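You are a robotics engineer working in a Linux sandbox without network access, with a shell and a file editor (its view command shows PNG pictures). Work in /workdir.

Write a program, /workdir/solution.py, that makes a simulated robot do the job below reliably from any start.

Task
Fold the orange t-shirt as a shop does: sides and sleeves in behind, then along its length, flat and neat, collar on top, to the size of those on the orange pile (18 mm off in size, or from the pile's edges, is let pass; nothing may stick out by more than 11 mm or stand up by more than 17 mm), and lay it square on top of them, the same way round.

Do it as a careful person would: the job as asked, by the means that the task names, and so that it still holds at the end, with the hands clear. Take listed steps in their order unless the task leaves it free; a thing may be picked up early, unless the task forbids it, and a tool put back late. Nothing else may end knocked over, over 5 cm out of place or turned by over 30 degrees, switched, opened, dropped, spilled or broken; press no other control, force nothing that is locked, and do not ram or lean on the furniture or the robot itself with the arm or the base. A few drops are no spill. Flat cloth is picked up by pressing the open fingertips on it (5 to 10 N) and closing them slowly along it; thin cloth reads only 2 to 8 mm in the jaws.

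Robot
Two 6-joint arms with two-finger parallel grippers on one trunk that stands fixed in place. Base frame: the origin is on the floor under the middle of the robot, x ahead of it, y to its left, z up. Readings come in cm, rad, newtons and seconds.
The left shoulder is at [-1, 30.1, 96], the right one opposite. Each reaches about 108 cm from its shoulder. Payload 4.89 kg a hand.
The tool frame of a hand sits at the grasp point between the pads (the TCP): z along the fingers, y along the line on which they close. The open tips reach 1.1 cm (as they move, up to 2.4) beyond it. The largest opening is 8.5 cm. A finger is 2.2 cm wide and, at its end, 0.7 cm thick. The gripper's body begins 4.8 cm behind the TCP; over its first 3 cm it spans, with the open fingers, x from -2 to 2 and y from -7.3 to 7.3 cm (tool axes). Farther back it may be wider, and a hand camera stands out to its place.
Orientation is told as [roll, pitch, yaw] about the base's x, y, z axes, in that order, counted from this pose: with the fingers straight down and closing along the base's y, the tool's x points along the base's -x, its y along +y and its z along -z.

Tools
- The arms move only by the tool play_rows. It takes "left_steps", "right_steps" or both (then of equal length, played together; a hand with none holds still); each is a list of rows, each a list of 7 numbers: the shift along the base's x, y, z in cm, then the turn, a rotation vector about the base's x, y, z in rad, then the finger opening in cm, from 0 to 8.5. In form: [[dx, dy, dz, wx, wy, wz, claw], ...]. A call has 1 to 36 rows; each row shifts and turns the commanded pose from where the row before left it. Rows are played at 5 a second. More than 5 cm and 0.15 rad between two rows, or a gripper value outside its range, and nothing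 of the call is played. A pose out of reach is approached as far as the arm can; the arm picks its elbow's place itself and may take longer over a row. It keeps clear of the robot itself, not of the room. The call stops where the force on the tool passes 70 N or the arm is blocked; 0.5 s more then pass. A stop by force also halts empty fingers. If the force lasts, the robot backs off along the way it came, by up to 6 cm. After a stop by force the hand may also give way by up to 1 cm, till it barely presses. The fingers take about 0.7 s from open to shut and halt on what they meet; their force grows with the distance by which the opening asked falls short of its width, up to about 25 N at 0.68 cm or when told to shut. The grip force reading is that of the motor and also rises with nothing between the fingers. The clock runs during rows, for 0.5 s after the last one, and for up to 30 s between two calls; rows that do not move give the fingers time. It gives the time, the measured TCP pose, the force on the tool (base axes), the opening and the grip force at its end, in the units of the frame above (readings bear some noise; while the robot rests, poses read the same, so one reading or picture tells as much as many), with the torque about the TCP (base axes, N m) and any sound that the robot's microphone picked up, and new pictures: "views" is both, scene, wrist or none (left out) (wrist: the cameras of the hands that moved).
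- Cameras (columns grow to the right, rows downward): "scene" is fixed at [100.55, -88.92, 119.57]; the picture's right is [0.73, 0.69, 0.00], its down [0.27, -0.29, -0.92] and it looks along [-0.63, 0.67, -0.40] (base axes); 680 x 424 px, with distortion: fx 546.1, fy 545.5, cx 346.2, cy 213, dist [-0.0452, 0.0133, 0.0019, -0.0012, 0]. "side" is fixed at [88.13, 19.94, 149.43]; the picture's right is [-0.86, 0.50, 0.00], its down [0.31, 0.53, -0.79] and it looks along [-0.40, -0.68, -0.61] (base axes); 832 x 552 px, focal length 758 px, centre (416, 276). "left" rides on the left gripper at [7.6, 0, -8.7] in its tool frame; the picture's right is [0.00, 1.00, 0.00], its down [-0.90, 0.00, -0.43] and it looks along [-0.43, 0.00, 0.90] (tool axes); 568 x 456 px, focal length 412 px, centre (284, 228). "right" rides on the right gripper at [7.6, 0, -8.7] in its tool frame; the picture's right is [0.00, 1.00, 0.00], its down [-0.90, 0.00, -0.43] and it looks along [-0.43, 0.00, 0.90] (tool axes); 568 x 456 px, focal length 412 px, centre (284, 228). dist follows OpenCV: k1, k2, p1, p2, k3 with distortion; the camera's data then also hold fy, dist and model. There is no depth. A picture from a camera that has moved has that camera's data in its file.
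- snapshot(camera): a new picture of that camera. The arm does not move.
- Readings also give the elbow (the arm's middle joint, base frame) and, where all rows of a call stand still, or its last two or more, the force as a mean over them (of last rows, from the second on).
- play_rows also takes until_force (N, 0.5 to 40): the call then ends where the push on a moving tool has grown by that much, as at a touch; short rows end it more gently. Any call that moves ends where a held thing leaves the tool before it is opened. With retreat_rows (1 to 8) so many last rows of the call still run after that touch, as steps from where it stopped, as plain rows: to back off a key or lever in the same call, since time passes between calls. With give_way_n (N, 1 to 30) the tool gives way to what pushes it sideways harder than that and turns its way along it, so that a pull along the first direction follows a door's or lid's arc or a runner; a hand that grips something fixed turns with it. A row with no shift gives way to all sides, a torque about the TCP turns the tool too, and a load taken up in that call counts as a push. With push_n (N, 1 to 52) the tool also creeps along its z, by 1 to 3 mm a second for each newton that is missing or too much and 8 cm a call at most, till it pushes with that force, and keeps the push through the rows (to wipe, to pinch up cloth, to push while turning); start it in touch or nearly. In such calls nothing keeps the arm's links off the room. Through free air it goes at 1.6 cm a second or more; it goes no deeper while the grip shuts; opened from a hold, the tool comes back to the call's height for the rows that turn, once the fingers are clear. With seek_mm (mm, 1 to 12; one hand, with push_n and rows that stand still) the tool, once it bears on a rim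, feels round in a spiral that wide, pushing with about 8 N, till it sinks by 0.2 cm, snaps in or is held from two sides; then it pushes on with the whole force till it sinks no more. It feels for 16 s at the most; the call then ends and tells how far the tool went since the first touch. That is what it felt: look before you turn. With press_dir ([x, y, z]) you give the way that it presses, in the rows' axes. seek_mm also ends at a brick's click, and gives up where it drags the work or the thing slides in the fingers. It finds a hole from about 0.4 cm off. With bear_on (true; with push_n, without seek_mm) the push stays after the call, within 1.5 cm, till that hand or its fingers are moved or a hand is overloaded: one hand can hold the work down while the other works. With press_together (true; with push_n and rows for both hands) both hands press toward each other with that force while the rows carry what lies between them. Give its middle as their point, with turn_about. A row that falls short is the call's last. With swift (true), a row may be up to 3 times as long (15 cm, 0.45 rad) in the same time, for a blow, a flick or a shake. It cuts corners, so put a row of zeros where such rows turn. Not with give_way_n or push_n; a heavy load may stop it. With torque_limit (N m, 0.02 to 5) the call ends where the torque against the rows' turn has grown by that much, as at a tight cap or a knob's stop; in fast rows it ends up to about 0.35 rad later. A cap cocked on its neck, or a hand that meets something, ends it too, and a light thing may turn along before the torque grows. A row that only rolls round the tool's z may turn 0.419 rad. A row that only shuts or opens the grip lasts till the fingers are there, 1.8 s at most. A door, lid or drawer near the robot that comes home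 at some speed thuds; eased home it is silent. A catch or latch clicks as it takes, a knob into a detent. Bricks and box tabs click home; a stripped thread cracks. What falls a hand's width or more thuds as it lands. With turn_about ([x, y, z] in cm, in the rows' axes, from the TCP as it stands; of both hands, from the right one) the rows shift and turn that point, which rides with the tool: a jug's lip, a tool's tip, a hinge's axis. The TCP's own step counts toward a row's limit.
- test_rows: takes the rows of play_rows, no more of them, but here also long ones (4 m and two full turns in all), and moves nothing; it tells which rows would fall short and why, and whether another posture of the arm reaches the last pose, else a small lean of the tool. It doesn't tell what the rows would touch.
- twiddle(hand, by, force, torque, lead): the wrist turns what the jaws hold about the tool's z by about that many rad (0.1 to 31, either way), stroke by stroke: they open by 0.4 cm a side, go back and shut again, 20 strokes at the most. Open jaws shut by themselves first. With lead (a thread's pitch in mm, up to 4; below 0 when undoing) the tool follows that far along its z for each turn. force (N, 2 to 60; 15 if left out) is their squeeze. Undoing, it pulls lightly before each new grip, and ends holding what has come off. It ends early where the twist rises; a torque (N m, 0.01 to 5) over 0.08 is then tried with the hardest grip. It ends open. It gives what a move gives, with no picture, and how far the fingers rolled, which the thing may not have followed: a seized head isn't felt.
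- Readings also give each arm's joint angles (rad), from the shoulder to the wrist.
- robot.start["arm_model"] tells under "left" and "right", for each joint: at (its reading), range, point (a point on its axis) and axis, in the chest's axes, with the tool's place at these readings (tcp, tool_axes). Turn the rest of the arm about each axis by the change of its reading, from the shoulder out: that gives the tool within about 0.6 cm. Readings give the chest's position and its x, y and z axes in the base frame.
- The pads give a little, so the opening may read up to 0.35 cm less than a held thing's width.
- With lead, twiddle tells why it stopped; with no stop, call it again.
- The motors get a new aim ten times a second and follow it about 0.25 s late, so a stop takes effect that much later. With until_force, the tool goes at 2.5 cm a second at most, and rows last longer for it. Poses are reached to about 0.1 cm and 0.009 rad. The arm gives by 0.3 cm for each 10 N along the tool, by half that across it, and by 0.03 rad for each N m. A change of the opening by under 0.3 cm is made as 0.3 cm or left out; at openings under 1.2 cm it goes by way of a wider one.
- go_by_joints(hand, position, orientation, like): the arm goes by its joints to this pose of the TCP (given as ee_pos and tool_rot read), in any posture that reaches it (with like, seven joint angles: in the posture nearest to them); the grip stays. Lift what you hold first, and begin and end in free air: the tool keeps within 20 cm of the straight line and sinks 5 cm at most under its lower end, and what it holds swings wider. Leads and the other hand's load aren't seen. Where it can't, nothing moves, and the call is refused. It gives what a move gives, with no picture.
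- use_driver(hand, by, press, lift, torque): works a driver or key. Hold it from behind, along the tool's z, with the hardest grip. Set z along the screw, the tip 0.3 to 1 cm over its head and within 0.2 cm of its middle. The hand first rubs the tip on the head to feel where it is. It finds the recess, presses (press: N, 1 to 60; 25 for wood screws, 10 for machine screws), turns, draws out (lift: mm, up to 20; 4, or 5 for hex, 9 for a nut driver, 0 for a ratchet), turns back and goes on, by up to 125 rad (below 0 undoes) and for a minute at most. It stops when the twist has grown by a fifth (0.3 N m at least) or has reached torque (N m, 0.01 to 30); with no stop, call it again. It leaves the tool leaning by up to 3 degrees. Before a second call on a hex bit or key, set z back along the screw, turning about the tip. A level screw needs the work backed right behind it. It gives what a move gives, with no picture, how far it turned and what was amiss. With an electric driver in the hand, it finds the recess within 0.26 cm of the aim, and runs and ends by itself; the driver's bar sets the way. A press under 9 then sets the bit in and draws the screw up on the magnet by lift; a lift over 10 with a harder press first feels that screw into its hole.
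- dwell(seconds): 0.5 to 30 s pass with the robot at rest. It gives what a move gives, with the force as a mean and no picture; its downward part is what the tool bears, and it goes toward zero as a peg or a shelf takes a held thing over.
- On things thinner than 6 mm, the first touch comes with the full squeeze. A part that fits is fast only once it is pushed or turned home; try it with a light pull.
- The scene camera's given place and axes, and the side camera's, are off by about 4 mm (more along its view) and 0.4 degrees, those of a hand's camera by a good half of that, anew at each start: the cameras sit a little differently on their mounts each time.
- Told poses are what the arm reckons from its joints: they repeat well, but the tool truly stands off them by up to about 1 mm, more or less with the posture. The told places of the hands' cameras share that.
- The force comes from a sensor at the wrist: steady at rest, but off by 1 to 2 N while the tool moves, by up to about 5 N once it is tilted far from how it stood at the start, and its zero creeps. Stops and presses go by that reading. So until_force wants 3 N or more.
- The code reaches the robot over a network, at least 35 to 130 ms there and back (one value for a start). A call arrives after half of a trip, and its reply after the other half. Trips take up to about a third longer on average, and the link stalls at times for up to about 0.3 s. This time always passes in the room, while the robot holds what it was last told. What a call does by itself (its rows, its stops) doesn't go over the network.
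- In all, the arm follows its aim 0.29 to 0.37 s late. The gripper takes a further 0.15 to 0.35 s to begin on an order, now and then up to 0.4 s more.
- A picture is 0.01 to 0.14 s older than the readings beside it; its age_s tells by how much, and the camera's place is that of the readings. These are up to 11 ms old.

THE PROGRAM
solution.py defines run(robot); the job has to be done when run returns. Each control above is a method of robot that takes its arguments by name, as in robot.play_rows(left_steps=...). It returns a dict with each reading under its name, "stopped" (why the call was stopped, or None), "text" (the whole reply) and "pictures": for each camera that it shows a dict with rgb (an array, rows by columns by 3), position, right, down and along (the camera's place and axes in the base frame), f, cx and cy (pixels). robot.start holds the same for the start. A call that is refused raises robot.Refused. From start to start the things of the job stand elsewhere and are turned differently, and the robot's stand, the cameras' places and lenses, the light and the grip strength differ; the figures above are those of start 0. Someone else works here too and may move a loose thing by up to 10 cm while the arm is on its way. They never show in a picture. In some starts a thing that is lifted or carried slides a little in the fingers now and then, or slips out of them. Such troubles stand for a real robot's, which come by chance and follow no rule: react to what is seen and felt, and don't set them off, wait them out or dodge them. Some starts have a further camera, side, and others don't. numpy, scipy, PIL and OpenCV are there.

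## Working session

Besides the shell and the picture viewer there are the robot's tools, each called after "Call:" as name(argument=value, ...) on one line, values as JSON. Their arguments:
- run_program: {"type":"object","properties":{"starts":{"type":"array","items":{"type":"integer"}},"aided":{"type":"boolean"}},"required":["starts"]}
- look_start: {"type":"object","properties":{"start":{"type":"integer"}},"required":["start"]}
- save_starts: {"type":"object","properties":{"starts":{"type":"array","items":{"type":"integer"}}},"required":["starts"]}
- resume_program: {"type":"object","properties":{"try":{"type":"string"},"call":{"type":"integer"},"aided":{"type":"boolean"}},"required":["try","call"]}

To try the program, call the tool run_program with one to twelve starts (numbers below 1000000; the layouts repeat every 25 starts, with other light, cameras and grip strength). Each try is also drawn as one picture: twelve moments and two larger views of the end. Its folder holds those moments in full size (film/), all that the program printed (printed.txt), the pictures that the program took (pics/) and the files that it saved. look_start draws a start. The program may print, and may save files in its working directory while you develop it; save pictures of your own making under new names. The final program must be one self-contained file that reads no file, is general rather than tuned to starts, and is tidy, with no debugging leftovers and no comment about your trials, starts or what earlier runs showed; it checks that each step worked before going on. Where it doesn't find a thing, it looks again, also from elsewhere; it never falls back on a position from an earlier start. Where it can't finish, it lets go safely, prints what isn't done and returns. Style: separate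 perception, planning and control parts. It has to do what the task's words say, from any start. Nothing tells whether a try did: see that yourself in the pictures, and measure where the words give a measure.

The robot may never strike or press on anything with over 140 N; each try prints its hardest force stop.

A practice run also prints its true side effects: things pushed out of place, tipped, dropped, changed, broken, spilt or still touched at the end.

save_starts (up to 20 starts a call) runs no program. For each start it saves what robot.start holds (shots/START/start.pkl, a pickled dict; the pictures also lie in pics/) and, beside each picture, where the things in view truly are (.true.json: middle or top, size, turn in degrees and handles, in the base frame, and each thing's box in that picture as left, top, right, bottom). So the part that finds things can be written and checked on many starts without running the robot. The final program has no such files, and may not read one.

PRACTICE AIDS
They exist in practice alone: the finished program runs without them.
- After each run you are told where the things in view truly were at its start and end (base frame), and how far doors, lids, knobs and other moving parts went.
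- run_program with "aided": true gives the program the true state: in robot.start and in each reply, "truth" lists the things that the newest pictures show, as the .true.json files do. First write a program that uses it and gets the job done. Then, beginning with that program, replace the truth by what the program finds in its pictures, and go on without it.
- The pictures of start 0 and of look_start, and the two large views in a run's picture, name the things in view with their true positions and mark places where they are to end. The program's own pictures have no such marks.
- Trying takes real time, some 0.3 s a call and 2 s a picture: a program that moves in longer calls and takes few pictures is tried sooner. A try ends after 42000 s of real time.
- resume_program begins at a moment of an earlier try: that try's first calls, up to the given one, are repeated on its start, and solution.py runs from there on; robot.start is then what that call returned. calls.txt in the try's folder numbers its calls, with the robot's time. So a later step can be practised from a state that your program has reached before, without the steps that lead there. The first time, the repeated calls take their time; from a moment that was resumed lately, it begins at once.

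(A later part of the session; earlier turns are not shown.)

View /workdir/view/m.jpg

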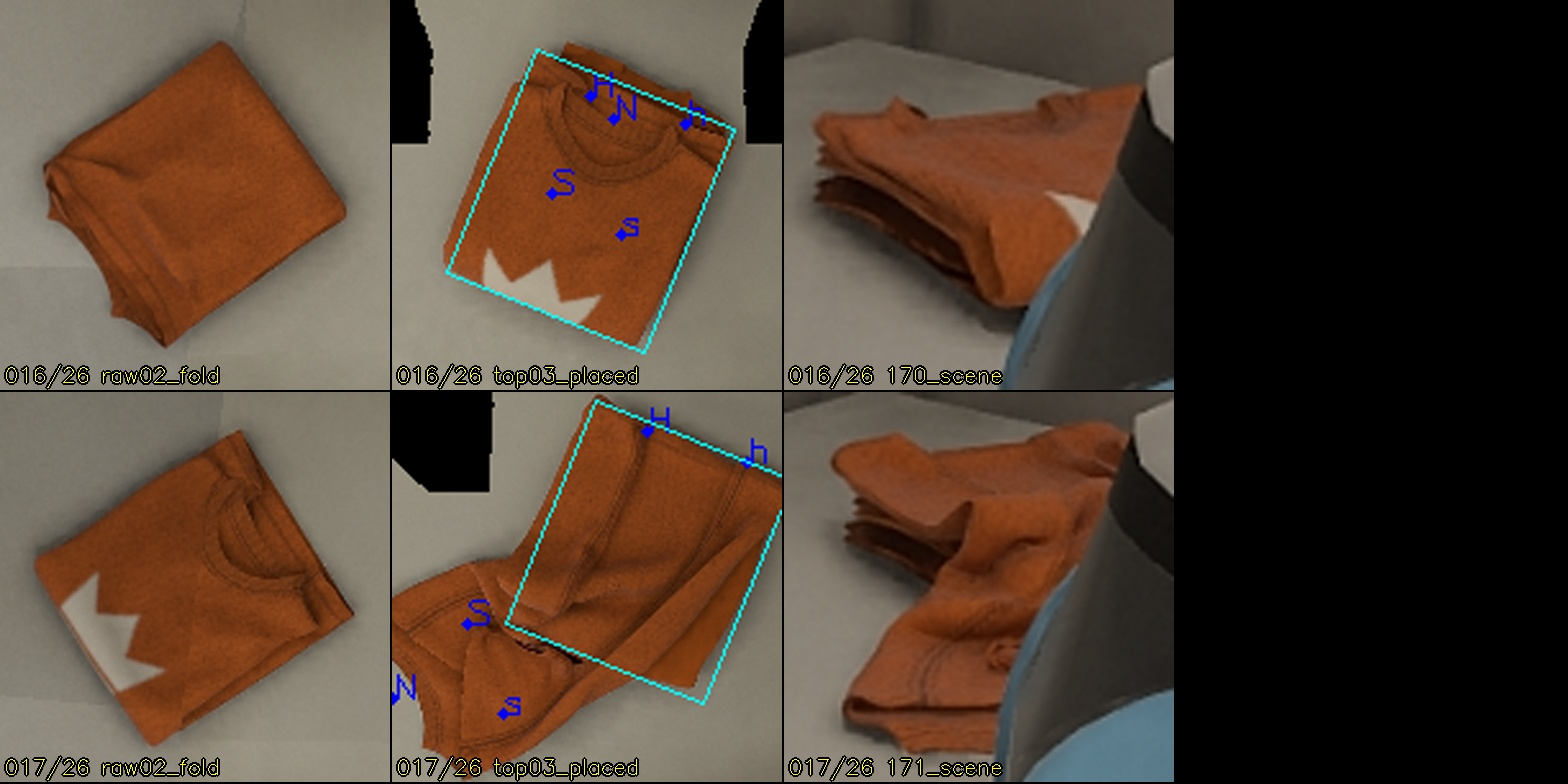

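```bash
cd /workdir && ls && wc -l dev/*.py && cat dev/a_geom.py dev/b_percep.py
```

```text
__pycache__
build.sh
dev
old
pics
runs
shots
solution.py
start0
tools
view
   86 dev/a_geom.py
  243 dev/b2_shape.py
  111 dev/b_percep.py
  246 dev/c_control.py
   90 dev/d_job.py
   15 dev/e1.py
    5 dev/e2.py
  138 dev/e3.py
   54 dev/e4.py
   74 dev/e5.py
   24 dev/e6.py
   61 dev/e7.py
   62 dev/e8.py
   28 dev/e9.py
  111 dev/job0.py
  120 dev/job1.py
   41 dev/lib0.py
  402 dev/p_plan.py
  114 dev/x_debug.py
 2025 total
"""Unfolds a heaped t-shirt, folds it as a shop does and lays it on the pile.

Lengths are in cm and angles in rad, in the robot's base frame.
"""
import functools
import itertools
from dataclasses import dataclass

import cv2
import numpy as np
from scipy import ndimage, optimize, stats
from scipy.spatial.transform import Rotation

HANDS = ("left", "right")
SIDE = {"left": 1, "right": -1}
UP = np.array([0.0, 0.0, 1.0])


class Mishap(Exception):
    """A step did not go as it should."""


class EmptyPinch(Mishap):
    """The fingers shut on nothing."""


# ---------------------------------------------------------------- geometry
def unit(v):
    v = np.asarray(v, float)
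    return v / np.maximum(np.linalg.norm(v, axis=-1, keepdims=True), 1e-9)


def normal_of(v):
    """The plane vector turned a quarter turn to the left."""
    return np.array([-v[1], v[0]])


def heading(angle):
    return np.stack([np.cos(angle), np.sin(angle)], -1)


def angle_of(v):
    return np.arctan2(v[..., 1], v[..., 0])


def wrap(angle, period=2 * np.pi):
    return (angle + period / 2) % period - period / 2


def distance(a, b):
    return np.linalg.norm(np.asarray(a) - b, axis=-1)


def at_height(xy, z):
    xy = np.asarray(xy, float)[..., :2]
    return np.concatenate([xy, np.broadcast_to(z, xy.shape[:-1])[..., None]], -1)


class Frame:
    """A place and a direction on the table: v runs along `up`, u to the left of it."""

    def __init__(self, origin, up):
        self.origin, self.up = np.array(origin, float), unit(up)
        self.side = normal_of(self.up)

    def direction(self, uv):
        uv = np.asarray(uv, float)
        return uv[..., :1] * self.side + uv[..., 1:] * self.up

    def world(self, uv):
        return self.origin + self.direction(uv)

    def local(self, xy):
        offset = np.asarray(xy, float) - self.origin
        return np.stack([offset @ self.side, offset @ self.up], -1)


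@dataclass
class Box:
    """A rectangle round the origin of a frame: width along u, length along v."""
    frame: Frame
    size: np.ndarray

    def outside(self, xy):
        """How far points lie outside it, below zero inside."""
        return (np.abs(self.frame.local(xy)) - self.size / 2).max(-1)


# ---------------------------------------------------------------- perception
CELL = 0.25
MAP_X, MAP_Y = (12.0, 124.0), (-112.0, 96.0)
MAP_SHAPE = (int((MAP_X[1] - MAP_X[0]) / CELL), int((MAP_Y[1] - MAP_Y[0]) / CELL))


def cell_to_xy(rows, cols):
    return np.stack([MAP_X[1] - np.asarray(rows) * CELL, MAP_Y[1] - np.asarray(cols) * CELL], -1)


def xy_to_cell(xy):
    xy = np.asarray(xy, float)
    return (MAP_X[1] - xy[..., 0]) / CELL, (MAP_Y[1] - xy[..., 1]) / CELL


MAP_XY = cell_to_xy(*np.indices(MAP_SHAPE))


def project(picture, points):
    offset = np.asarray(points, float) - picture["position"]
    depth = np.maximum(offset @ picture["along"], 1e-3)
    u = picture["f"] * (offset @ picture["right"]) / depth + picture["cx"]
    v = picture["f"] * (offset @ picture["down"]) / depth + picture["cy"]
    return np.stack([u, v], -1) - 0.5


def clear_of_fingers(picture):
    """The pixels of a hand camera that the open fingers don't cover."""
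    height, width = picture["rgb"].shape[:2]
    clear = np.ones((height, width), np.uint8)
    outline = np.array([(-0.32, 0.125), (-0.44, 0.125), (-0.8, 0.45), (-0.8, 0.7), (-0.44, 0.7), (-0.305, 0.3)])
    for side in (1, -1):
        corners = outline * (side, 1) * picture["f"] + (picture["cx"], picture["cy"])
        cv2.fillPoly(clear, [corners.astype(np.int32)], 0)
    clear[:2] = clear[-2:] = clear[:, :2] = clear[:, -2:] = 0
    return clear


def flatten(picture, z):
    """A hand camera's picture laid on the level plane z, and how steeply it sees each cell."""
    points = np.dstack([MAP_XY, np.full(MAP_SHAPE, z)])
    pixels = np.clip(project(picture, points), -10, 2000).astype(np.float32)
    rgb = cv2.remap(np.asarray(picture["rgb"]), pixels, None, cv2.INTER_LINEAR)
    seen = cv2.remap(clear_of_fingers(picture), pixels, None, cv2.INTER_NEAREST)
    offset = picture["position"] - points
    return rgb, seen * offset[..., 2] / np.linalg.norm(offset, axis=-1)


def orange(rgb):
    r, g, b = np.moveaxis(cv2.GaussianBlur(rgb, (0, 0), 0.6).astype(np.float32), -1, 0)
    return (r - g > 0.17 * (r + g)) & (r - b > 0.3 * (r + b)) & (r > 28)


def disc(radius):
    size = 2 * int(round(radius / CELL)) + 1
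    return cv2.getStructuringElement(cv2.MORPH_ELLIPSE, (size, size))


def grown(mask, radius):
    change = cv2.dilate if radius > 0 else cv2.erode
    return change(mask.astype(np.uint8), disc(abs(radius))) > 0


class TopView:
    """The table from above, joined from hand-camera pictures."""

    def __init__(self, pictures, z):
        self.pictures = pictures
        layers, steepness = map(np.array, zip(*(flatten(p, z) for p in pictures)))
        best = steepness.argmax(0)
        self.rgb = np.take_along_axis(layers, best[None, ..., None], 0)[0]
        self.seen = steepness.max(0) > 0
        self.rgb[~self.seen] = 0
        self.orange = orange(self.rgb) & self.seen
        self.pale = self.seen & (self.rgb[..., 2] > 0.6 * self.rgb[..., 0])

    def blobs(self, least_area=40.0):
        labels, count = ndimage.label(grown(grown(self.orange, 0.3), -0.3))
        masks = [labels == i + 1 for i in range(count) if (labels == i + 1).sum() * CELL ** 2 > least_area]
        return [ndimage.binary_fill_holes(m) for m in sorted(masks, key=np.sum, reverse=True)]


def points_of(mask):
    return MAP_XY[mask]


def table_bounds(view, inside):
    """Near, far and left edge of the light table top round a place on it."""
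    grey = cv2.GaussianBlur(view.rgb.astype(np.float32).mean(2), (0, 0), 1.0)
    usable = grown(view.seen & ~grown(view.orange, 3), -1)
    row, col = (int(c) for c in xy_to_cell(inside))

    def edge(image, ok, start, step, lane):
        level = np.log(image[:, lane] + 5)
        drop = level - np.roll(level, -6 * step, 0)
        valid = ok[:, lane] & np.roll(ok[:, lane], -6 * step, 0)
        score = np.array([np.median(d[v]) if v.sum() > 30 else 0 for d, v in zip(drop, valid)])
        index = np.arange(start, len(score) - 7 if step > 0 else 7, step)
        hits = np.flatnonzero(score[index] > 0.12)
        if not len(hits):
            return None
        near = index[hits[0]:hits[0] + 8]
        return near[score[near].argmax()] + 3 * step

    lane = slice(max(col - 120, 0), col + 80)
    near, far = edge(grey, usable, row, 1, lane), edge(grey, usable, row, -1, lane)
    left = edge(grey.T, usable.T, col, -1, slice(row - 60, row + 80))
    return (None if near is None else MAP_X[1] - near * CELL, None if far is None else MAP_X[1] - far * CELL,
            None if left is None else MAP_Y[1] - left * CELL)
```

```bash
cd /workdir && cat dev/b2_shape.py
```

```text
# The shirt lying flat, in cm: u across it, v from the hem toward the collar.
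HEM_CORNER, CUFF_CORNER, COLLAR_CORNER = np.array([17.0, 0.0]), np.array([26.5, 34.0]), np.array([5.5, 46.4])
HALF_OUTLINE = np.array([HEM_CORNER, (16.5, 27.5), (19.3, 26.0), CUFF_CORNER, (14.5, 42.0), (6.4, 45.4), COLLAR_CORNER, (0, 45.1)])
OUTLINE = np.vstack([HALF_OUTLINE, HALF_OUTLINE[-2::-1] * (-1, 1)])
SHIRT_MIDDLE, PRINT_MIDDLE = np.array([0.0, 23.5]), np.array([0.0, 27.0])
MIRROR = np.array([-1, 1])


def shirt_top(u):
    """How far the shirt reaches from its hem at a distance from its middle line."""
    return np.interp(np.abs(u), *HALF_OUTLINE[:2:-1].T)


def distance_field(mask):
    """Signed distance in cm from a mask's border, below zero inside."""
    return ((ndimage.distance_transform_edt(~mask) - ndimage.distance_transform_edt(mask)) * CELL).astype(np.float32)


def sample(field, rows, cols):
    return ndimage.map_coordinates(field, [rows, cols], order=1, mode="nearest")


def outline_field():
    canvas = np.zeros((320, 320), np.uint8)
    cv2.fillPoly(canvas, [np.round((OUTLINE - SHIRT_MIDDLE + 40) / CELL * 16).astype(np.int32)], 1, shift=4)
    return distance_field(canvas > 0) + CELL / 2


OUTLINE_FIELD = outline_field()


def outside_shirt(uv):
    """How far points of the shirt's own plane lie outside its outline."""
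    cells = (uv - SHIRT_MIDDLE + 40) / CELL
    return sample(OUTLINE_FIELD, cells[..., 1], cells[..., 0])


class Drape:
    """The shirt on the table, doubled over along one crease at most."""

    def __init__(self, centre, angle, crease_angle=0.0, crease_offset=99.0):
        self.frame = Frame(np.asarray(centre) - SHIRT_MIDDLE[1] * heading(angle), heading(angle))
        self.crease_normal, self.crease_offset = heading(crease_angle), crease_offset
        self.match = 0.0

    def beyond_crease(self, uv):
        return (uv - SHIRT_MIDDLE) @ self.crease_normal - self.crease_offset

    def mirrored(self, uv):
        return uv - 2 * self.beyond_crease(uv)[..., None] * self.crease_normal

    def place(self, uv):
        """Where points of the shirt lie on the table."""
        uv = np.asarray(uv, float)
        return self.frame.world(np.where(self.beyond_crease(uv)[..., None] > 0, self.mirrored(uv), uv))

    def cover(self, xy, softness):
        """1 where the shirt covers the table, 0 elsewhere."""
        uv = self.frame.local(xy)
        outside = np.maximum(self.beyond_crease(uv), np.minimum(outside_shirt(uv), outside_shirt(self.mirrored(uv))))
        return np.clip(0.5 - outside / softness, 0, 1)


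COARSE_GRID = np.stack(np.meshgrid(*[np.arange(-36, 36.1, 1.5)] * 2), -1).reshape(-1, 2)


@functools.cache
def drape_catalogue():
    """Outlines of the shirt with all sorts of creases, each centred on its own middle."""
    entries, covers = [], []
    for crease_angle in np.radians(np.arange(0, 360, 6)):
        for offset in np.arange(0, 29, 1.5):
            weights = Drape((0, 0), 0, crease_angle, offset).cover(COARSE_GRID, 1.5)
            centre = -weights @ COARSE_GRID / weights.sum()
            entries.append((centre, crease_angle, offset))
            covers.append(Drape(centre, 0, crease_angle, offset).cover(COARSE_GRID, 1.5))
    return entries, np.array(covers, np.float32)


def refine_drape(mask_field, points, guess):
    """Adjusts a drape's numbers (angles are scaled to cm at 20 cm) till it covers the mask best."""
    seen = np.clip(0.5 - sample(mask_field, *xy_to_cell(points)), 0, 1)

    def build(p):
        return Drape(p[:2], p[2] / 20, *((p[3] / 20, p[4]) if len(p) > 3 else ()))

    def mismatch(p):
        cover = build(p).cover(points, 1.0)
        return np.abs(cover - seen).sum() / np.maximum(cover, seen).sum()

    simplex = np.vstack([guess, guess + 1.2 * np.eye(len(guess))])
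    result = optimize.minimize(mismatch, guess, method="Nelder-Mead", options=dict(initial_simplex=simplex, xatol=0.05, fatol=1e-4))
    drape = build(result.x)
    drape.match = 1 - result.fun
    return drape


def fit_drapes(mask):
    """The flat shirt that explains a mask best, and the best creased ones."""
    field, middle = distance_field(mask), points_of(mask).mean(0)
    points = MAP_XY[::4, ::4][field[::4, ::4] < 9]
    angles = np.radians(np.arange(0, 360, 5))
    turned = np.array([np.clip(0.5 - sample(field, *xy_to_cell(Frame(middle, heading(a)).world(COARSE_GRID[:, ::-1])))
                               / 1.5, 0, 1) for a in angles], np.float32)
    entries, covers = drape_catalogue()
    common = covers @ turned.T
    matches = common / (covers.sum(1)[:, None] + turned.sum(1) - common)
    creased = []
    for _ in range(6):
        entry, turn = np.unravel_index(matches.argmax(), matches.shape)
        centre, crease_angle, offset = entries[entry]
        start = Frame(middle, heading(angles[turn])).world(centre[::-1])
        creased.append(refine_drape(field, points, np.array([*start, 20 * angles[turn], 20 * crease_angle, offset])))
        matches[:, np.abs(wrap(angles - angles[turn])) < 0.3] = 0
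    flat = max((refine_drape(field, points, np.array([*middle, 20 * a])) for a in np.arange(6) * np.pi / 3), key=lambda d: d.match)
    return flat, sorted(creased, key=lambda d: -d.match)


@dataclass
class Corner:
    """A corner of the cloth's outline; `fill` is 0.25 at a right angle and 0.5 at a straight edge."""
    tip: np.ndarray
    inward: np.ndarray
    fill: float


def corners_of(mask, radius=3.5):
    kernel = disc(radius).astype(np.float32)
    fill = cv2.filter2D(mask.astype(np.float32), -1, kernel / kernel.sum())
    border = mask & ~grown(mask, -CELL)
    tips, fills, points = points_of(border), fill[border], points_of(mask)
    corners = []
    for i in np.argsort(fills):
        if fills[i] > 0.42:
            break
        if fills[i] <= fills[distance(tips, tips[i]) < 3].min() and all(distance(c.tip, tips[i]) > 3 for c in corners):
            inward = unit(points[distance(points, tips[i]) < radius].mean(0) - tips[i])
            corners.append(Corner(tips[i], inward, float(fills[i])))
    return corners


class Cloth:
    """What a view from above tells about the loose shirt."""

    def __init__(self, view, mask):
        self.mask, self.points = mask, points_of(mask)
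        self.middle = self.points.mean(0)
        self.corners = corners_of(mask)
        self.print_points = points_of(grown(grown(mask, -1) & view.pale, -CELL))

    def drapes(self):
        return fit_drapes(self.mask)

    def face_up(self, drape):
        """Whether the part of a drape that is not doubled over shows its front; None if that can't be told."""
        shown = (distance(self.print_points, drape.place(PRINT_MIDDLE)) < 11).sum() * CELL ** 2
        overlaid = outside_shirt(drape.mirrored(PRINT_MIDDLE[None]))[0] < 2 or abs(drape.beyond_crease(PRINT_MIDDLE)) < 4
        if shown < 22 and overlaid:
            return None
        return bool(shown > 10) == bool(drape.beyond_crease(PRINT_MIDDLE) < 0)

    def extent(self, frame, axis, sign, across, band=0.6):
        """The outermost u (axis 0) or v (axis 1) of the cloth at a value of the other; 0 where there is none."""
        local = frame.local(self.points)
        lane = local[np.abs(local[:, 1 - axis] - across) < band, axis]
        return sign * (sign * lane).max() if len(lane) else 0.0

    def profile(self, frame, axis, sign, spots):
        return np.array([self.extent(frame, axis, sign, spot) for spot in spots])

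    def locate(self, up, low, high):
        """The shirt's frame, given roughly its `up` and that it is folded in at u = low and u = high (or infinity)."""
        shape = COARSE_GRID + SHIRT_MIDDLE
        shape = shape[(outside_shirt(shape) < 0) & (low < shape[:, 0]) & (shape[:, 0] < high)]
        frame = Frame(self.middle - Frame((0, 0), up).direction(shape.mean(0)), up)
        creases = [u for u in (low, high) if np.isfinite(u)]
        sides, spots = (creases, np.arange(4, 40, 3.0)) if creases else ((-16.8, 16.8), np.arange(4, 23, 2.0))
        for _ in range(3):
            offsets = np.mean([self.profile(frame, 0, np.sign(u), spots) - u for u in sides], 0)
            slope, offset = stats.siegelslopes(offsets, spots)
            frame = Frame(frame.world((offset, 0)), frame.direction((slope, 1)))
            frame = Frame(frame.world((0, np.median(self.profile(frame, 1, -1, np.arange(-8, 9, 2))))), frame.up)
        return frame

    def match(self, frame, low, high):
        """How well the cloth covers the outline of a shirt folded in at u = low and u = high."""
        uv = frame.local(MAP_XY[::2, ::2]).reshape(-1, 2)
        wanted, seen = (outside_shirt(uv) < 0) & (low < uv[:, 0]) & (uv[:, 0] < high), self.mask[::2, ::2].ravel()
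        return (wanted & seen).sum() / (wanted | seen).sum()

    def flat_frame(self):
        """The shirt's frame if its body lies flat, whatever the sleeves do; else None."""
        flat = self.drapes[0]
        if flat.match < 0.8:
            return None
        frame = self.locate(flat.frame.up, -np.inf, np.inf)
        across, along = np.array([-14.0, -10, -5.5, 0, 5.5, 10, 14]), (3, 8, 14, 20)
        flaws = [self.profile(frame, 1, -1, across), self.profile(frame, 1, 1, across[2:5]) - shirt_top(across[2:5]),
                 self.profile(frame, 0, 1, along) - self.profile(frame, 0, -1, along) - 33.5]
        return frame if np.abs(np.concatenate(flaws)).max() < 3.0 else None

    def box(self, up):
        """The rectangle round a folded shirt, with v nearest to `up`."""
        frame = box_round(self.mask).frame
        frame = Frame(frame.origin, max((frame.up, -frame.up, frame.side, -frame.side), key=lambda way: way @ up))
        spots = np.arange(-7, 8, 2.0)
        sides = [self.profile(frame, 0, sign, spots) for sign in (-1, 1)]
        frame = Frame(frame.origin, frame.direction((stats.siegelslopes(np.mean(sides, 0), spots)[0], 1)))
        low, high = (np.array([np.median(self.profile(frame, 0, sign, spots)), self.extent(frame, 1, sign, 0, 8)]) for sign in (-1, 1))
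        return Box(Frame(frame.world((low + high) / 2), frame.up), high - low)


def box_round(mask):
    """The least rectangle round a mask."""
    centre, size, degrees = cv2.minAreaRect(points_of(mask).astype(np.float32))
    return Box(Frame(centre, heading(np.radians(degrees))), np.array(size[::-1]))


def pile_likeness(mask):
    """How well a blob fills a rectangle of about a folded shirt's size."""
    size = box_round(mask).size
    return mask.sum() * CELL ** 2 / size.prod() if 17 < size.min() and size.max() < 31 else 0.0


def folded_shirt_box(view, mask):
    """The rectangle of a folded shirt, with v toward the end where the collar's seams show."""
    box = box_round(mask)
    grey = np.log(view.rgb[..., 0].astype(np.float32) + 5)
    seams = np.abs(cv2.GaussianBlur(grey, (0, 0), 1.0) - cv2.GaussianBlur(grey, (0, 0), 4.0))
    ways = []
    for sign in (1, -1):
        ways += [Box(Frame(box.frame.origin, sign * box.frame.up), box.size),
                 Box(Frame(box.frame.origin, sign * box.frame.side), box.size[::-1])]
    plain = grown(mask, -2.2)

    def collar_signs(way):
        return seams[plain & (distance(MAP_XY, way.frame.world((0, way.size[1] / 2 - 3))) < 5.5)].mean()

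    return max((w for w in ways if w.size[1] > w.size[0] - 0.5), key=collar_signs)
```

```bash
cd /workdir && cat dev/p_plan.py
```

```text
# ---------------------------------------------------------------- planning
ARM_BASE = {"left": np.array([6.0, 42.0]), "right": np.array([6.0, -42.0])}
SHOULDER_Z, ARM_LENGTH, WRIST_ASIDE, WRIST_AHEAD, TOOL_LENGTH = 96.0, 81.6, 13.4, 10.0, 24.2
TIP_LENGTH = 2.4
LEANS = np.array(sorted(np.arange(-0.7, 1.41, 0.05), key=abs))
NO_TILT = np.zeros(2)


def attitude(yaw=0.0, tilt=NO_TILT):
    """Tool turn: fingers down, yawed, then leaned so that they point along `tilt`, by its length."""
    return Rotation.from_rotvec([tilt[1], -tilt[0], 0]) * Rotation.from_rotvec(UP * yaw)


def finger_direction(tilt):
    lean = np.linalg.norm(tilt, axis=-1)
    return at_height(unit(tilt) * np.sin(lean)[..., None], -np.cos(lean))


def reach_margin(hand, tips, tilts):
    """How many cm the arm has to spare with its shut fingertips at these places."""
    fingers = finger_direction(tilts)
    wrist = tips - (TOOL_LENGTH + TIP_LENGTH) * fingers - at_height(ARM_BASE[hand], SHOULDER_Z)
    radius = np.hypot(wrist[..., 0], wrist[..., 1])
    outward = at_height(heading(angle_of(wrist) + SIDE[hand] * np.arcsin(np.minimum(WRIST_ASIDE / radius, 1))), 0)
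    joint = wrist - WRIST_AHEAD * unit(np.cross(np.cross(UP, outward), -fingers))
    span = np.hypot((joint * outward).sum(-1), joint[..., 2])
    return np.minimum(ARM_LENGTH - span, radius - np.interp(tips[..., 2], (95, 125), (27, 20)))


def easy_tilt(hand, tips, wanted=NO_TILT, spare=2.0):
    """The tilts nearest to the wanted one with which a hand gets to places, and the cm then lacking."""
    tips = np.asarray(tips, float)[..., None, :]
    tilts = wanted + LEANS[:, None] * unit(tips[..., :2] - ARM_BASE[hand])
    margins = np.minimum(reach_margin(hand, tips, tilts), spare)
    best = margins.argmax(-1)[..., None]
    return np.take_along_axis(tilts, best[..., None], -2)[..., 0, :], spare - np.take_along_axis(margins, best, -1)[..., 0]


def splay(tip, tips):
    """The tilt that keeps a wrist away from the other one when the hands work close together."""
    offset = (np.sum(tips, 0) - len(tips) * np.asarray(tip))[:2]
    return unit(offset) * np.clip((26 - np.linalg.norm(offset)) / 55, 0, 0.2)


def strain(hand, tips, lean_cost):
    """How awkward places are for a hand."""
    tilts, lacking = easy_tilt(hand, tips)
    return lean_cost * np.linalg.norm(tilts, axis=-1) + 6 * lacking


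def pair_strain(left, right, z):
    """How awkward it is to pinch at two places at once."""
    slant = np.abs(wrap(angle_of(left - right) - np.pi / 2))
    return (strain("left", at_height(left, z), 20) + strain("right", at_height(right, z), 20)
            + 8 * np.maximum(slant - 0.9, 0) ** 2 + 100 * np.maximum(slant - 1.65, 0))


def wrist_roll(hand, xy, yaw):
    """About how far a yaw takes the last joint from the middle of its range."""
    offset = np.asarray(xy) - ARM_BASE[hand]
    return yaw - angle_of(offset) - SIDE[hand] * np.arcsin(min(WRIST_ASIDE / np.linalg.norm(offset), 1))


@dataclass
class Table:
    z: float
    near: float
    far: float
    left: float


@dataclass
class Grasp:
    """A pinch at `xy` that raises a ridge of cloth. Along `sweep`, one finger comes to meet the other at xy."""
    xy: np.ndarray
    ridge: np.ndarray
    opening: float = 3.6
    thickness: float = 0.3
    sweep: tuple = (0.0, 0.0)
    dip: float = 0.0


def tip_grasp(corner):
    """Takes a corner between the fingers, from both its sides."""
    return Grasp(corner.tip + 1.9 * corner.inward, corner.inward, 4.6)


def edge_grasp(edge_point, inward, ridge, depth=2.4, thickness=0.3):
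    """One finger pins the cloth and the other sweeps its edge up."""
    return Grasp(edge_point + depth * inward, ridge, depth + 1.3, thickness, inward)


def choose_yaws(grasps, ends):
    """The yaw for each pinch that suits the wrist, also where the hand ends (place, added yaw), cameras apart."""
    yaws = {}
    for hand, grasp in grasps.items():
        end, turn = ends[hand]
        apart = sum(unit(grasp.xy - g.xy) * 40 / max(distance(grasp.xy, g.xy), 10) for g in grasps.values())

        def cost(yaw):
            roll = max(abs(wrist_roll(hand, grasp.xy, yaw)), abs(wrist_roll(hand, end, yaw + turn)))
            return 0.3 * roll + 30 * max(roll - 2.8, 0) + heading(yaw) @ apart

        yaws[hand] = min(wrap(angle_of(grasp.ridge), np.pi) + np.pi * np.arange(-1, 2), key=cost)
    return yaws


@dataclass
class Hang:
    """How the shirt hangs from the hands; points are (toward the left hand, down).

    `sequels` lists the choices for what follows, each as pairs of points to pinch."""
    gap: float
    outline: np.ndarray
    sequels: np.ndarray = ()

    @property
    def depth(self):
        return self.outline[:, 1].max()


def hang_between(left, right, sequels, slack):
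    """The hang of the shirt from two of its points."""
    line = Frame((left + right) / 2, normal_of(right - left))

    def hung(points):
        local = line.local(points)
        return np.stack([local[..., 0], np.abs(local[..., 1])], -1)

    return Hang(distance(left, right) - slack, hung(OUTLINE), hung(np.array(sequels)))


ROUGH_HANG = Hang(56, np.array([(-28, 0), (28, 0), (-18, 36), (18, 36), (0, 38)]), np.array([[[(-26, 0), (26, 0)], [(-9, 33), (9, 33)]]]))
STRING_HANG = Hang(0, np.array([(-5, -2), (5, -2), (-13, 40), (13, 40), (-10, 54), (10, 54)]), np.array([[[(0, 0), (0, 52)]]]))
LAY_EXTRA, LAY_HEIGHT = 3.0, 1.3
FOLDED_SIZE = np.array([20.9, 23.8])


@dataclass
class Lay:
    """Where the hands end (their middle), the way they drag, and the way from the right one to the left."""
    end: np.ndarray
    drag: np.ndarray
    across: np.ndarray
    cost: float = 0.0
    level: float = 0.0
    height: float = LAY_HEIGHT
    stroke: float = 1.5


def choose_lay(hands, hang, ways, table, pile):
    """The best place to lay the shirt down. `ways` lists (angle of the drag, angle from right hand to left, cost)."""
    ends = np.stack(np.meshgrid(np.arange(table.near, table.far, 2.5), np.arange(pile.frame.origin[1], table.left, 3.0)), -1).reshape(-1, 2)
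    rim = np.vstack([hang.outline, (hang.outline + np.roll(hang.outline, 1, 0)) / 2, np.linspace((-0.5, 0), (0.5, 0), 6) * hang.gap])
    best = None
    for drag_angle, across_angle, cost in ways:
        drag, across = heading(drag_angle), heading(across_angle)

        def laid(points, ends):
            return ends[:, None] + points[:, :1] * across - points[:, 1:] * drag

        cloth = laid(rim, ends)
        room = np.min([cloth[..., 0] - table.near - 3, table.far - 8 - cloth[..., 0], table.left - 3 - cloth[..., 1],
                       pile.outside(cloth) - 6], axis=0).min(1)
        keep = np.argsort(-np.minimum(room, 0), kind="stable")[:max(40, (room > -3).sum())]
        costs = cost + 4 * np.maximum(-room[keep], 0) + 0.3 * np.maximum(6 - room[keep], 0)
        for hand in hands:
            low = ends[keep] + SIDE[hand] * across * hang.gap / 2
            costs += strain(hand, at_height(low, table.z + LAY_HEIGHT), 6)
            costs += strain(hand, at_height(low - (hang.depth + LAY_EXTRA) * drag, table.z + hang.depth + 2), 2)
        sequel_costs = []
        for sequel in hang.sequels:
            pairs = [laid(pair, ends[keep]).swapaxes(0, 1) for pair in sequel]
            sequel_costs.append(sum(np.minimum(pair_strain(a, b, table.z), pair_strain(b, a, table.z)) for a, b in pairs))
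        costs += 0.6 * np.min(sequel_costs, 0) + 0.1 * np.mean(sequel_costs, 0)
        if best is None or costs.min() < best.cost:
            best = Lay(ends[keep][costs.argmin()], drag, across, costs.min())
    return best


def pair_ways(senses, turns=np.arange(-60, 61, 10), best_turn=0):
    """Ways to lay with both hands, turned by degrees: sense -1 drags toward the robot, +1 away from it."""
    return [(turn + (np.pi if sense < 0 else 0), turn + np.pi / 2, 4 * (turn - np.radians(best_turn)) ** 2 + 0.5 * sense)
            for sense in senses for turn in np.radians(turns)]


def turning_sense(left, right, bulk):
    """The sense of the lay that turns a shirt over which is taken at two places, with its bulk at a third."""
    return 1 if normal_of(left - right) @ (bulk - right) < 0 else -1


@dataclass
class Move:
    """Take the shirt at these places, lift it over its middle till it hangs, and lay it down again."""
    name: str
    grasps: dict
    middle: np.ndarray
    hang: Hang
    lay: Lay

    @property
    def outcome(self):
        """About where the shirt's middle lies afterwards."""
        return self.lay.end - self.hang.depth / 2 * self.lay.drag


def pinch_strain(grasps, table):
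    overhang = sum(20 * max(table.near + 1 - g.xy[0], 0) for g in grasps.values())
    if len(grasps) == 2:
        return overhang + pair_strain(grasps["left"].xy, grasps["right"].xy, table.z)
    return overhang + sum(strain(hand, at_height(g.xy, table.z), 20) for hand, g in grasps.items())


def cheapest(options):
    """The choice with the least cost out of (cost, choice), or None."""
    return min(options, key=lambda option: option[0])[1] if options else None


def string_move(cloth, table, pile, held=None):
    """One hand lifts the shirt by a tip and draws it out along the table: its far end is then a corner."""
    ways = [(sign * np.pi / 2 + turn, turn, 8 * turn ** 2) for sign in (1, -1) for turn in (-0.3, 0, 0.3)]
    lays = {hand: choose_lay([hand], STRING_HANG, ways, table, pile) for hand in HANDS}
    origin = cloth.middle if held is None else held
    options = []
    for corner, hand in itertools.product(cloth.corners, HANDS):
        grasps = {hand: tip_grasp(corner)}
        cost = lays[hand].cost + pinch_strain(grasps, table) + 40 * corner.fill - 0.7 * distance(corner.tip, origin)
        options.append((cost, Move("string", grasps, cloth.middle, STRING_HANG, lays[hand])))
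    return cheapest(options)


def ends_move(cloth, table, pile):
    """Both hands take a drawn-out shirt by its ends; None if it is too short for that."""
    ends = cheapest([(25 * (a.fill + b.fill) - distance(a.tip, b.tip), (a, b)) for a, b in itertools.permutations(cloth.corners, 2)
                     if a.tip[1] > b.tip[1] + 15 and distance(a.tip, b.tip) > 39])
    if ends is None:
        return None
    lay = choose_lay(HANDS, ROUGH_HANG, pair_ways((-1, 1)), table, pile)
    return Move("ends", dict(zip(HANDS, map(tip_grasp, ends))), cloth.middle, ROUGH_HANG, lay)


def key_grasp(cloth, drape, key, partner):
    """The pinch at a hem or cuff corner of a drape and its doubt; None if the corner isn't laid bare."""
    expected = drape.place(key)
    inward = unit(drape.place(key + 3 * unit(SHIRT_MIDDLE + (0, 4) - key)) - expected)
    near_crease = abs(drape.beyond_crease(key)) < 5
    if not near_crease and outside_shirt(drape.mirrored(key[None]))[0] < 1.5:
        return None
    doubts = [(0.35 * distance(c.tip, expected) + 2 * (1 - c.inward @ inward) + 12 * max(c.fill - 0.27, 0), i)
              for i, c in enumerate(cloth.corners) if distance(c.tip, expected) < 9]
    if not doubts:
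        return None
    doubt, index = min(doubts)
    corner = cloth.corners[index]
    if near_crease or drape.match < 0.83 or doubt > 1.8 or key[1] > 0:
        return tip_grasp(corner), doubt
    ridge = unit(drape.place(key + unit(partner - key)) - expected)
    into = normal_of(ridge) * np.sign(normal_of(ridge) @ inward)
    along = corner.tip + 1.4 * ridge
    return edge_grasp(along + cloth.extent(Frame(along, into), 1, -1, 0, 0.8) * into, into, ridge, 2.0), doubt


CREASE_U = FOLDED_SIZE[0] / 2 + 0.2
HEM_PAIR, CUFF_PAIR = (HEM_CORNER, HEM_CORNER * MIRROR), (CUFF_CORNER, CUFF_CORNER * MIRROR)
CORNER_PAIRS = [
    ("hem", HEM_PAIR, 0.0, [[[(u, 1), (u, 43)]] for u in (CREASE_U, -CREASE_U)]),
    ("cuffs", CUFF_PAIR, 2.5, [[HEM_PAIR]]),
    ("side", (HEM_CORNER, CUFF_CORNER), 5.0, [[CUFF_PAIR]]),
    ("side", (HEM_CORNER * MIRROR, CUFF_CORNER * MIRROR), 5.0, [[CUFF_PAIR]]),
]


def corner_move(cloth, table, pile, shunned=()):
    """Both hands take two neighbouring corners, at best the hem's, to lay the shirt face up; None if none are seen."""
    flat, creased = cloth.drapes
    options = []
    for drape, (name, (a, b), cost, sequels) in itertools.product([flat, *creased], CORNER_PAIRS):
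        taken = [key_grasp(cloth, drape, a, b), key_grasp(cloth, drape, b, a)]
        if drape.match < 0.79 or None in taken or distance(taken[0][0].xy, taken[1][0].xy) < 17:
            continue
        if taken[0][0].xy[1] < taken[1][0].xy[1]:
            a, b, taken = b, a, taken[::-1]
        grasps = {"left": taken[0][0], "right": taken[1][0]}
        cost += 30 * (1 - drape.match) + 90 * (creased[0].match - drape.match) + taken[0][1] + taken[1][1]
        cost += 0.2 * pinch_strain(grasps, table) + 5 * shunned.count(name)
        senses, face_up = (-1, 1), cloth.face_up(drape)
        if face_up is not None and name == "hem":
            senses = (turning_sense(*drape.frame.world([a, b, SHIRT_MIDDLE])) * (-1 if face_up else 1),)
        options.append((cost, (name, grasps, hang_between(a, b, sequels, 2.5), senses)))
    if not options or min(option[0] for option in options) > 17:
        return None
    name, grasps, hang, senses = cheapest(options)
    return Move(name, grasps, cloth.middle, hang, choose_lay(HANDS, hang, pair_ways(senses), table, pile))


def crease_move(cloth, frame, table, pile):
    """Both hands take the flat shirt on the line of the first fold and turn it face down, collar toward the robot.

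    The side and its sleeve then lie folded in on its back."""
    options = []
    for u in (CREASE_U, -CREASE_U):
        hem, shoulder = np.array([u, cloth.extent(frame, 1, -1, u) + 1.4]), np.array([u, cloth.extent(frame, 1, 1, u) - 1.9])
        spots = np.sign(u) * np.arange(9, 16, 2)
        flaw = np.abs(cloth.profile(frame, 1, 1, spots) - shirt_top(spots)).mean()
        sequels = [[[key * (-np.sign(u), 1) for key in (HEM_CORNER, CUFF_CORNER)], [(8, 2), (-8, 2)], [(8, 42), (-8, 42)]]]
        for a, b, lean in ((hem, shoulder, -1), (shoulder, hem, 1)):
            grasps = {"left": Grasp(frame.world(a), -lean * frame.up), "right": Grasp(frame.world(b), lean * frame.up)}
            cost = pinch_strain(grasps, table) + 3 * flaw
            if pair_strain(frame.world(a), frame.world(b), table.z) > pair_strain(frame.world(b), frame.world(a), table.z) + 15:
                continue
            hang = hang_between(a, b, sequels, -0.3)
            ways = pair_ways([turning_sense(*frame.world([a, b, SHIRT_MIDDLE]))], lean * np.arange(20, 61, 5), lean * 40)
            lay = choose_lay(HANDS, hang, ways, table, pile)
            options.append((cost + lay.cost, Move("crease", grasps, cloth.middle, hang, lay)))
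    return cheapest(options)


@dataclass
class Fold:
    """Carry pinched edges over to their targets and let go at a height."""
    grasps: dict
    targets: dict
    height: float
    stroke: float = 1.5
    arc: float = 0.75


def shared_fold(grasps, targets, height, table):
    """Gives two pinches and their targets to the hands that they suit."""
    def cost(order):
        return sum(pair_strain(*(places[i] for i in order), table.z) for places in ([g.xy for g in grasps], targets))

    order = min(((0, 1), (1, 0)), key=cost)
    return Fold({h: grasps[i] for h, i in zip(HANDS, order)}, {h: targets[i] for h, i in zip(HANDS, order)}, height)


def side_fold(cloth, frame, line, table):
    """Folds the side beyond u = line in, by its hem corner and its cuff."""
    sign = np.sign(line)
    hem_v = cloth.extent(frame, 1, -1, sign * 13.5) + 1.6
    local = frame.local(cloth.points)
    outward = sign * local[:, 0]
    edge_points = [(cloth.extent(frame, 0, sign, hem_v + 0.5), hem_v), (sign * outward.max(), local[outward > outward.max() - 1.5, 1].mean())]
    grasps = [edge_grasp(frame.world(p), -sign * frame.side, frame.up, depth) for p, depth in zip(edge_points, (2.0, 2.8))]
    targets = [frame.world((2 * line, 0) + frame.local(g.xy) * MIRROR) for g in grasps]
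    return shared_fold(grasps, targets, 1.5, table)


HEM_SHORT = 3.0


def length_fold(cloth, frame, table):
    """Folds the hem up to the shoulders."""
    line = (cloth.extent(frame, 1, 1, 0, 8) - HEM_SHORT) / 2
    grasps = []
    for sign in (1, -1):
        u = cloth.extent(frame, 0, sign, 3) - sign * 2.4
        grasps.append(edge_grasp(frame.world((u, cloth.extent(frame, 1, -1, u))), frame.up, frame.side, 2.6, 0.7))
    targets = [frame.world((0, 2 * line) - frame.local(g.xy) * MIRROR) for g in grasps]
    return shared_fold(grasps, targets, 2.2, table)


def collar_fold(cloth, frame, table):
    """Folds the shoulders down to the hem."""
    grasps = []
    for sign in (1, -1):
        u = cloth.extent(frame, 0, sign, 40) - sign * 1.9
        grasps.append(edge_grasp(frame.world((u, cloth.extent(frame, 1, 1, u, 0.3))), -frame.up, frame.side, 3.0, 0.7))
    top = frame.local([g.xy for g in grasps]).mean(0)[1] + 3.0
    targets = [frame.world((0, top + 1.1) - frame.local(g.xy) * MIRROR) for g in grasps]
    fold = shared_fold(grasps, targets, 2.0, table)
    fold.stroke, fold.arc = 4.0, 0.42
    return fold


def turnover_move(cloth, package, goal, level, turn_over=True):
    """Both hands take the folded shirt at its open end and lay it face up, with its middle and collar as in `goal`."""
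    frame, grasps = package.frame, {}
    for hand in HANDS:
        sign = SIDE[hand] * (-1 if turn_over else 1)
        u = sign * (package.size[0] / 2 - 2.0)
        grasps[hand] = Grasp(frame.world((u, cloth.extent(frame, 1, 1, u, 0.4) - 3.4)), -sign * frame.side, 4.5, 1.0, -frame.up, 0.45)
    held = frame.local([g.xy for g in grasps.values()]).mean(0)[1]
    hang = Hang(distance(grasps["left"].xy, grasps["right"].xy), np.array([(0, 0), (0, held + package.size[1] / 2)]))
    lay = Lay(goal.world((0, held)), goal.up, goal.side, level=level, height=2.6, stroke=5.0 if turn_over else 3.0)
    return Move("turnover", grasps, frame.origin, hang, lay)


def transfer_move(cloth, package, goal, level, hands=HANDS):
    """The hands take the folded shirt at its closed end and lay it face up, with its middle and collar as in `goal`."""
    frame, grasps = package.frame, {}
    for hand in hands:
        u = -SIDE[hand] * (package.size[0] / 2 - 2.8) * (len(hands) - 1)
        edge = frame.world((u, cloth.extent(frame, 1, -1, u)))
        grasps[hand] = edge_grasp(edge, frame.up, SIDE[hand] * frame.side, 2.6, 1.0)
        grasps[hand].opening += 0.5
    held = frame.local([g.xy for g in grasps.values()]).mean(0)[1]
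    gap = distance(grasps[hands[0]].xy, grasps[hands[-1]].xy)
    hang = Hang(gap, np.array([(0, 0), (0, package.size[1] / 2 - held)]))
    return Move("transfer", grasps, frame.origin, hang, Lay(goal.world((0, held)), -goal.up, goal.side, level=level))
```

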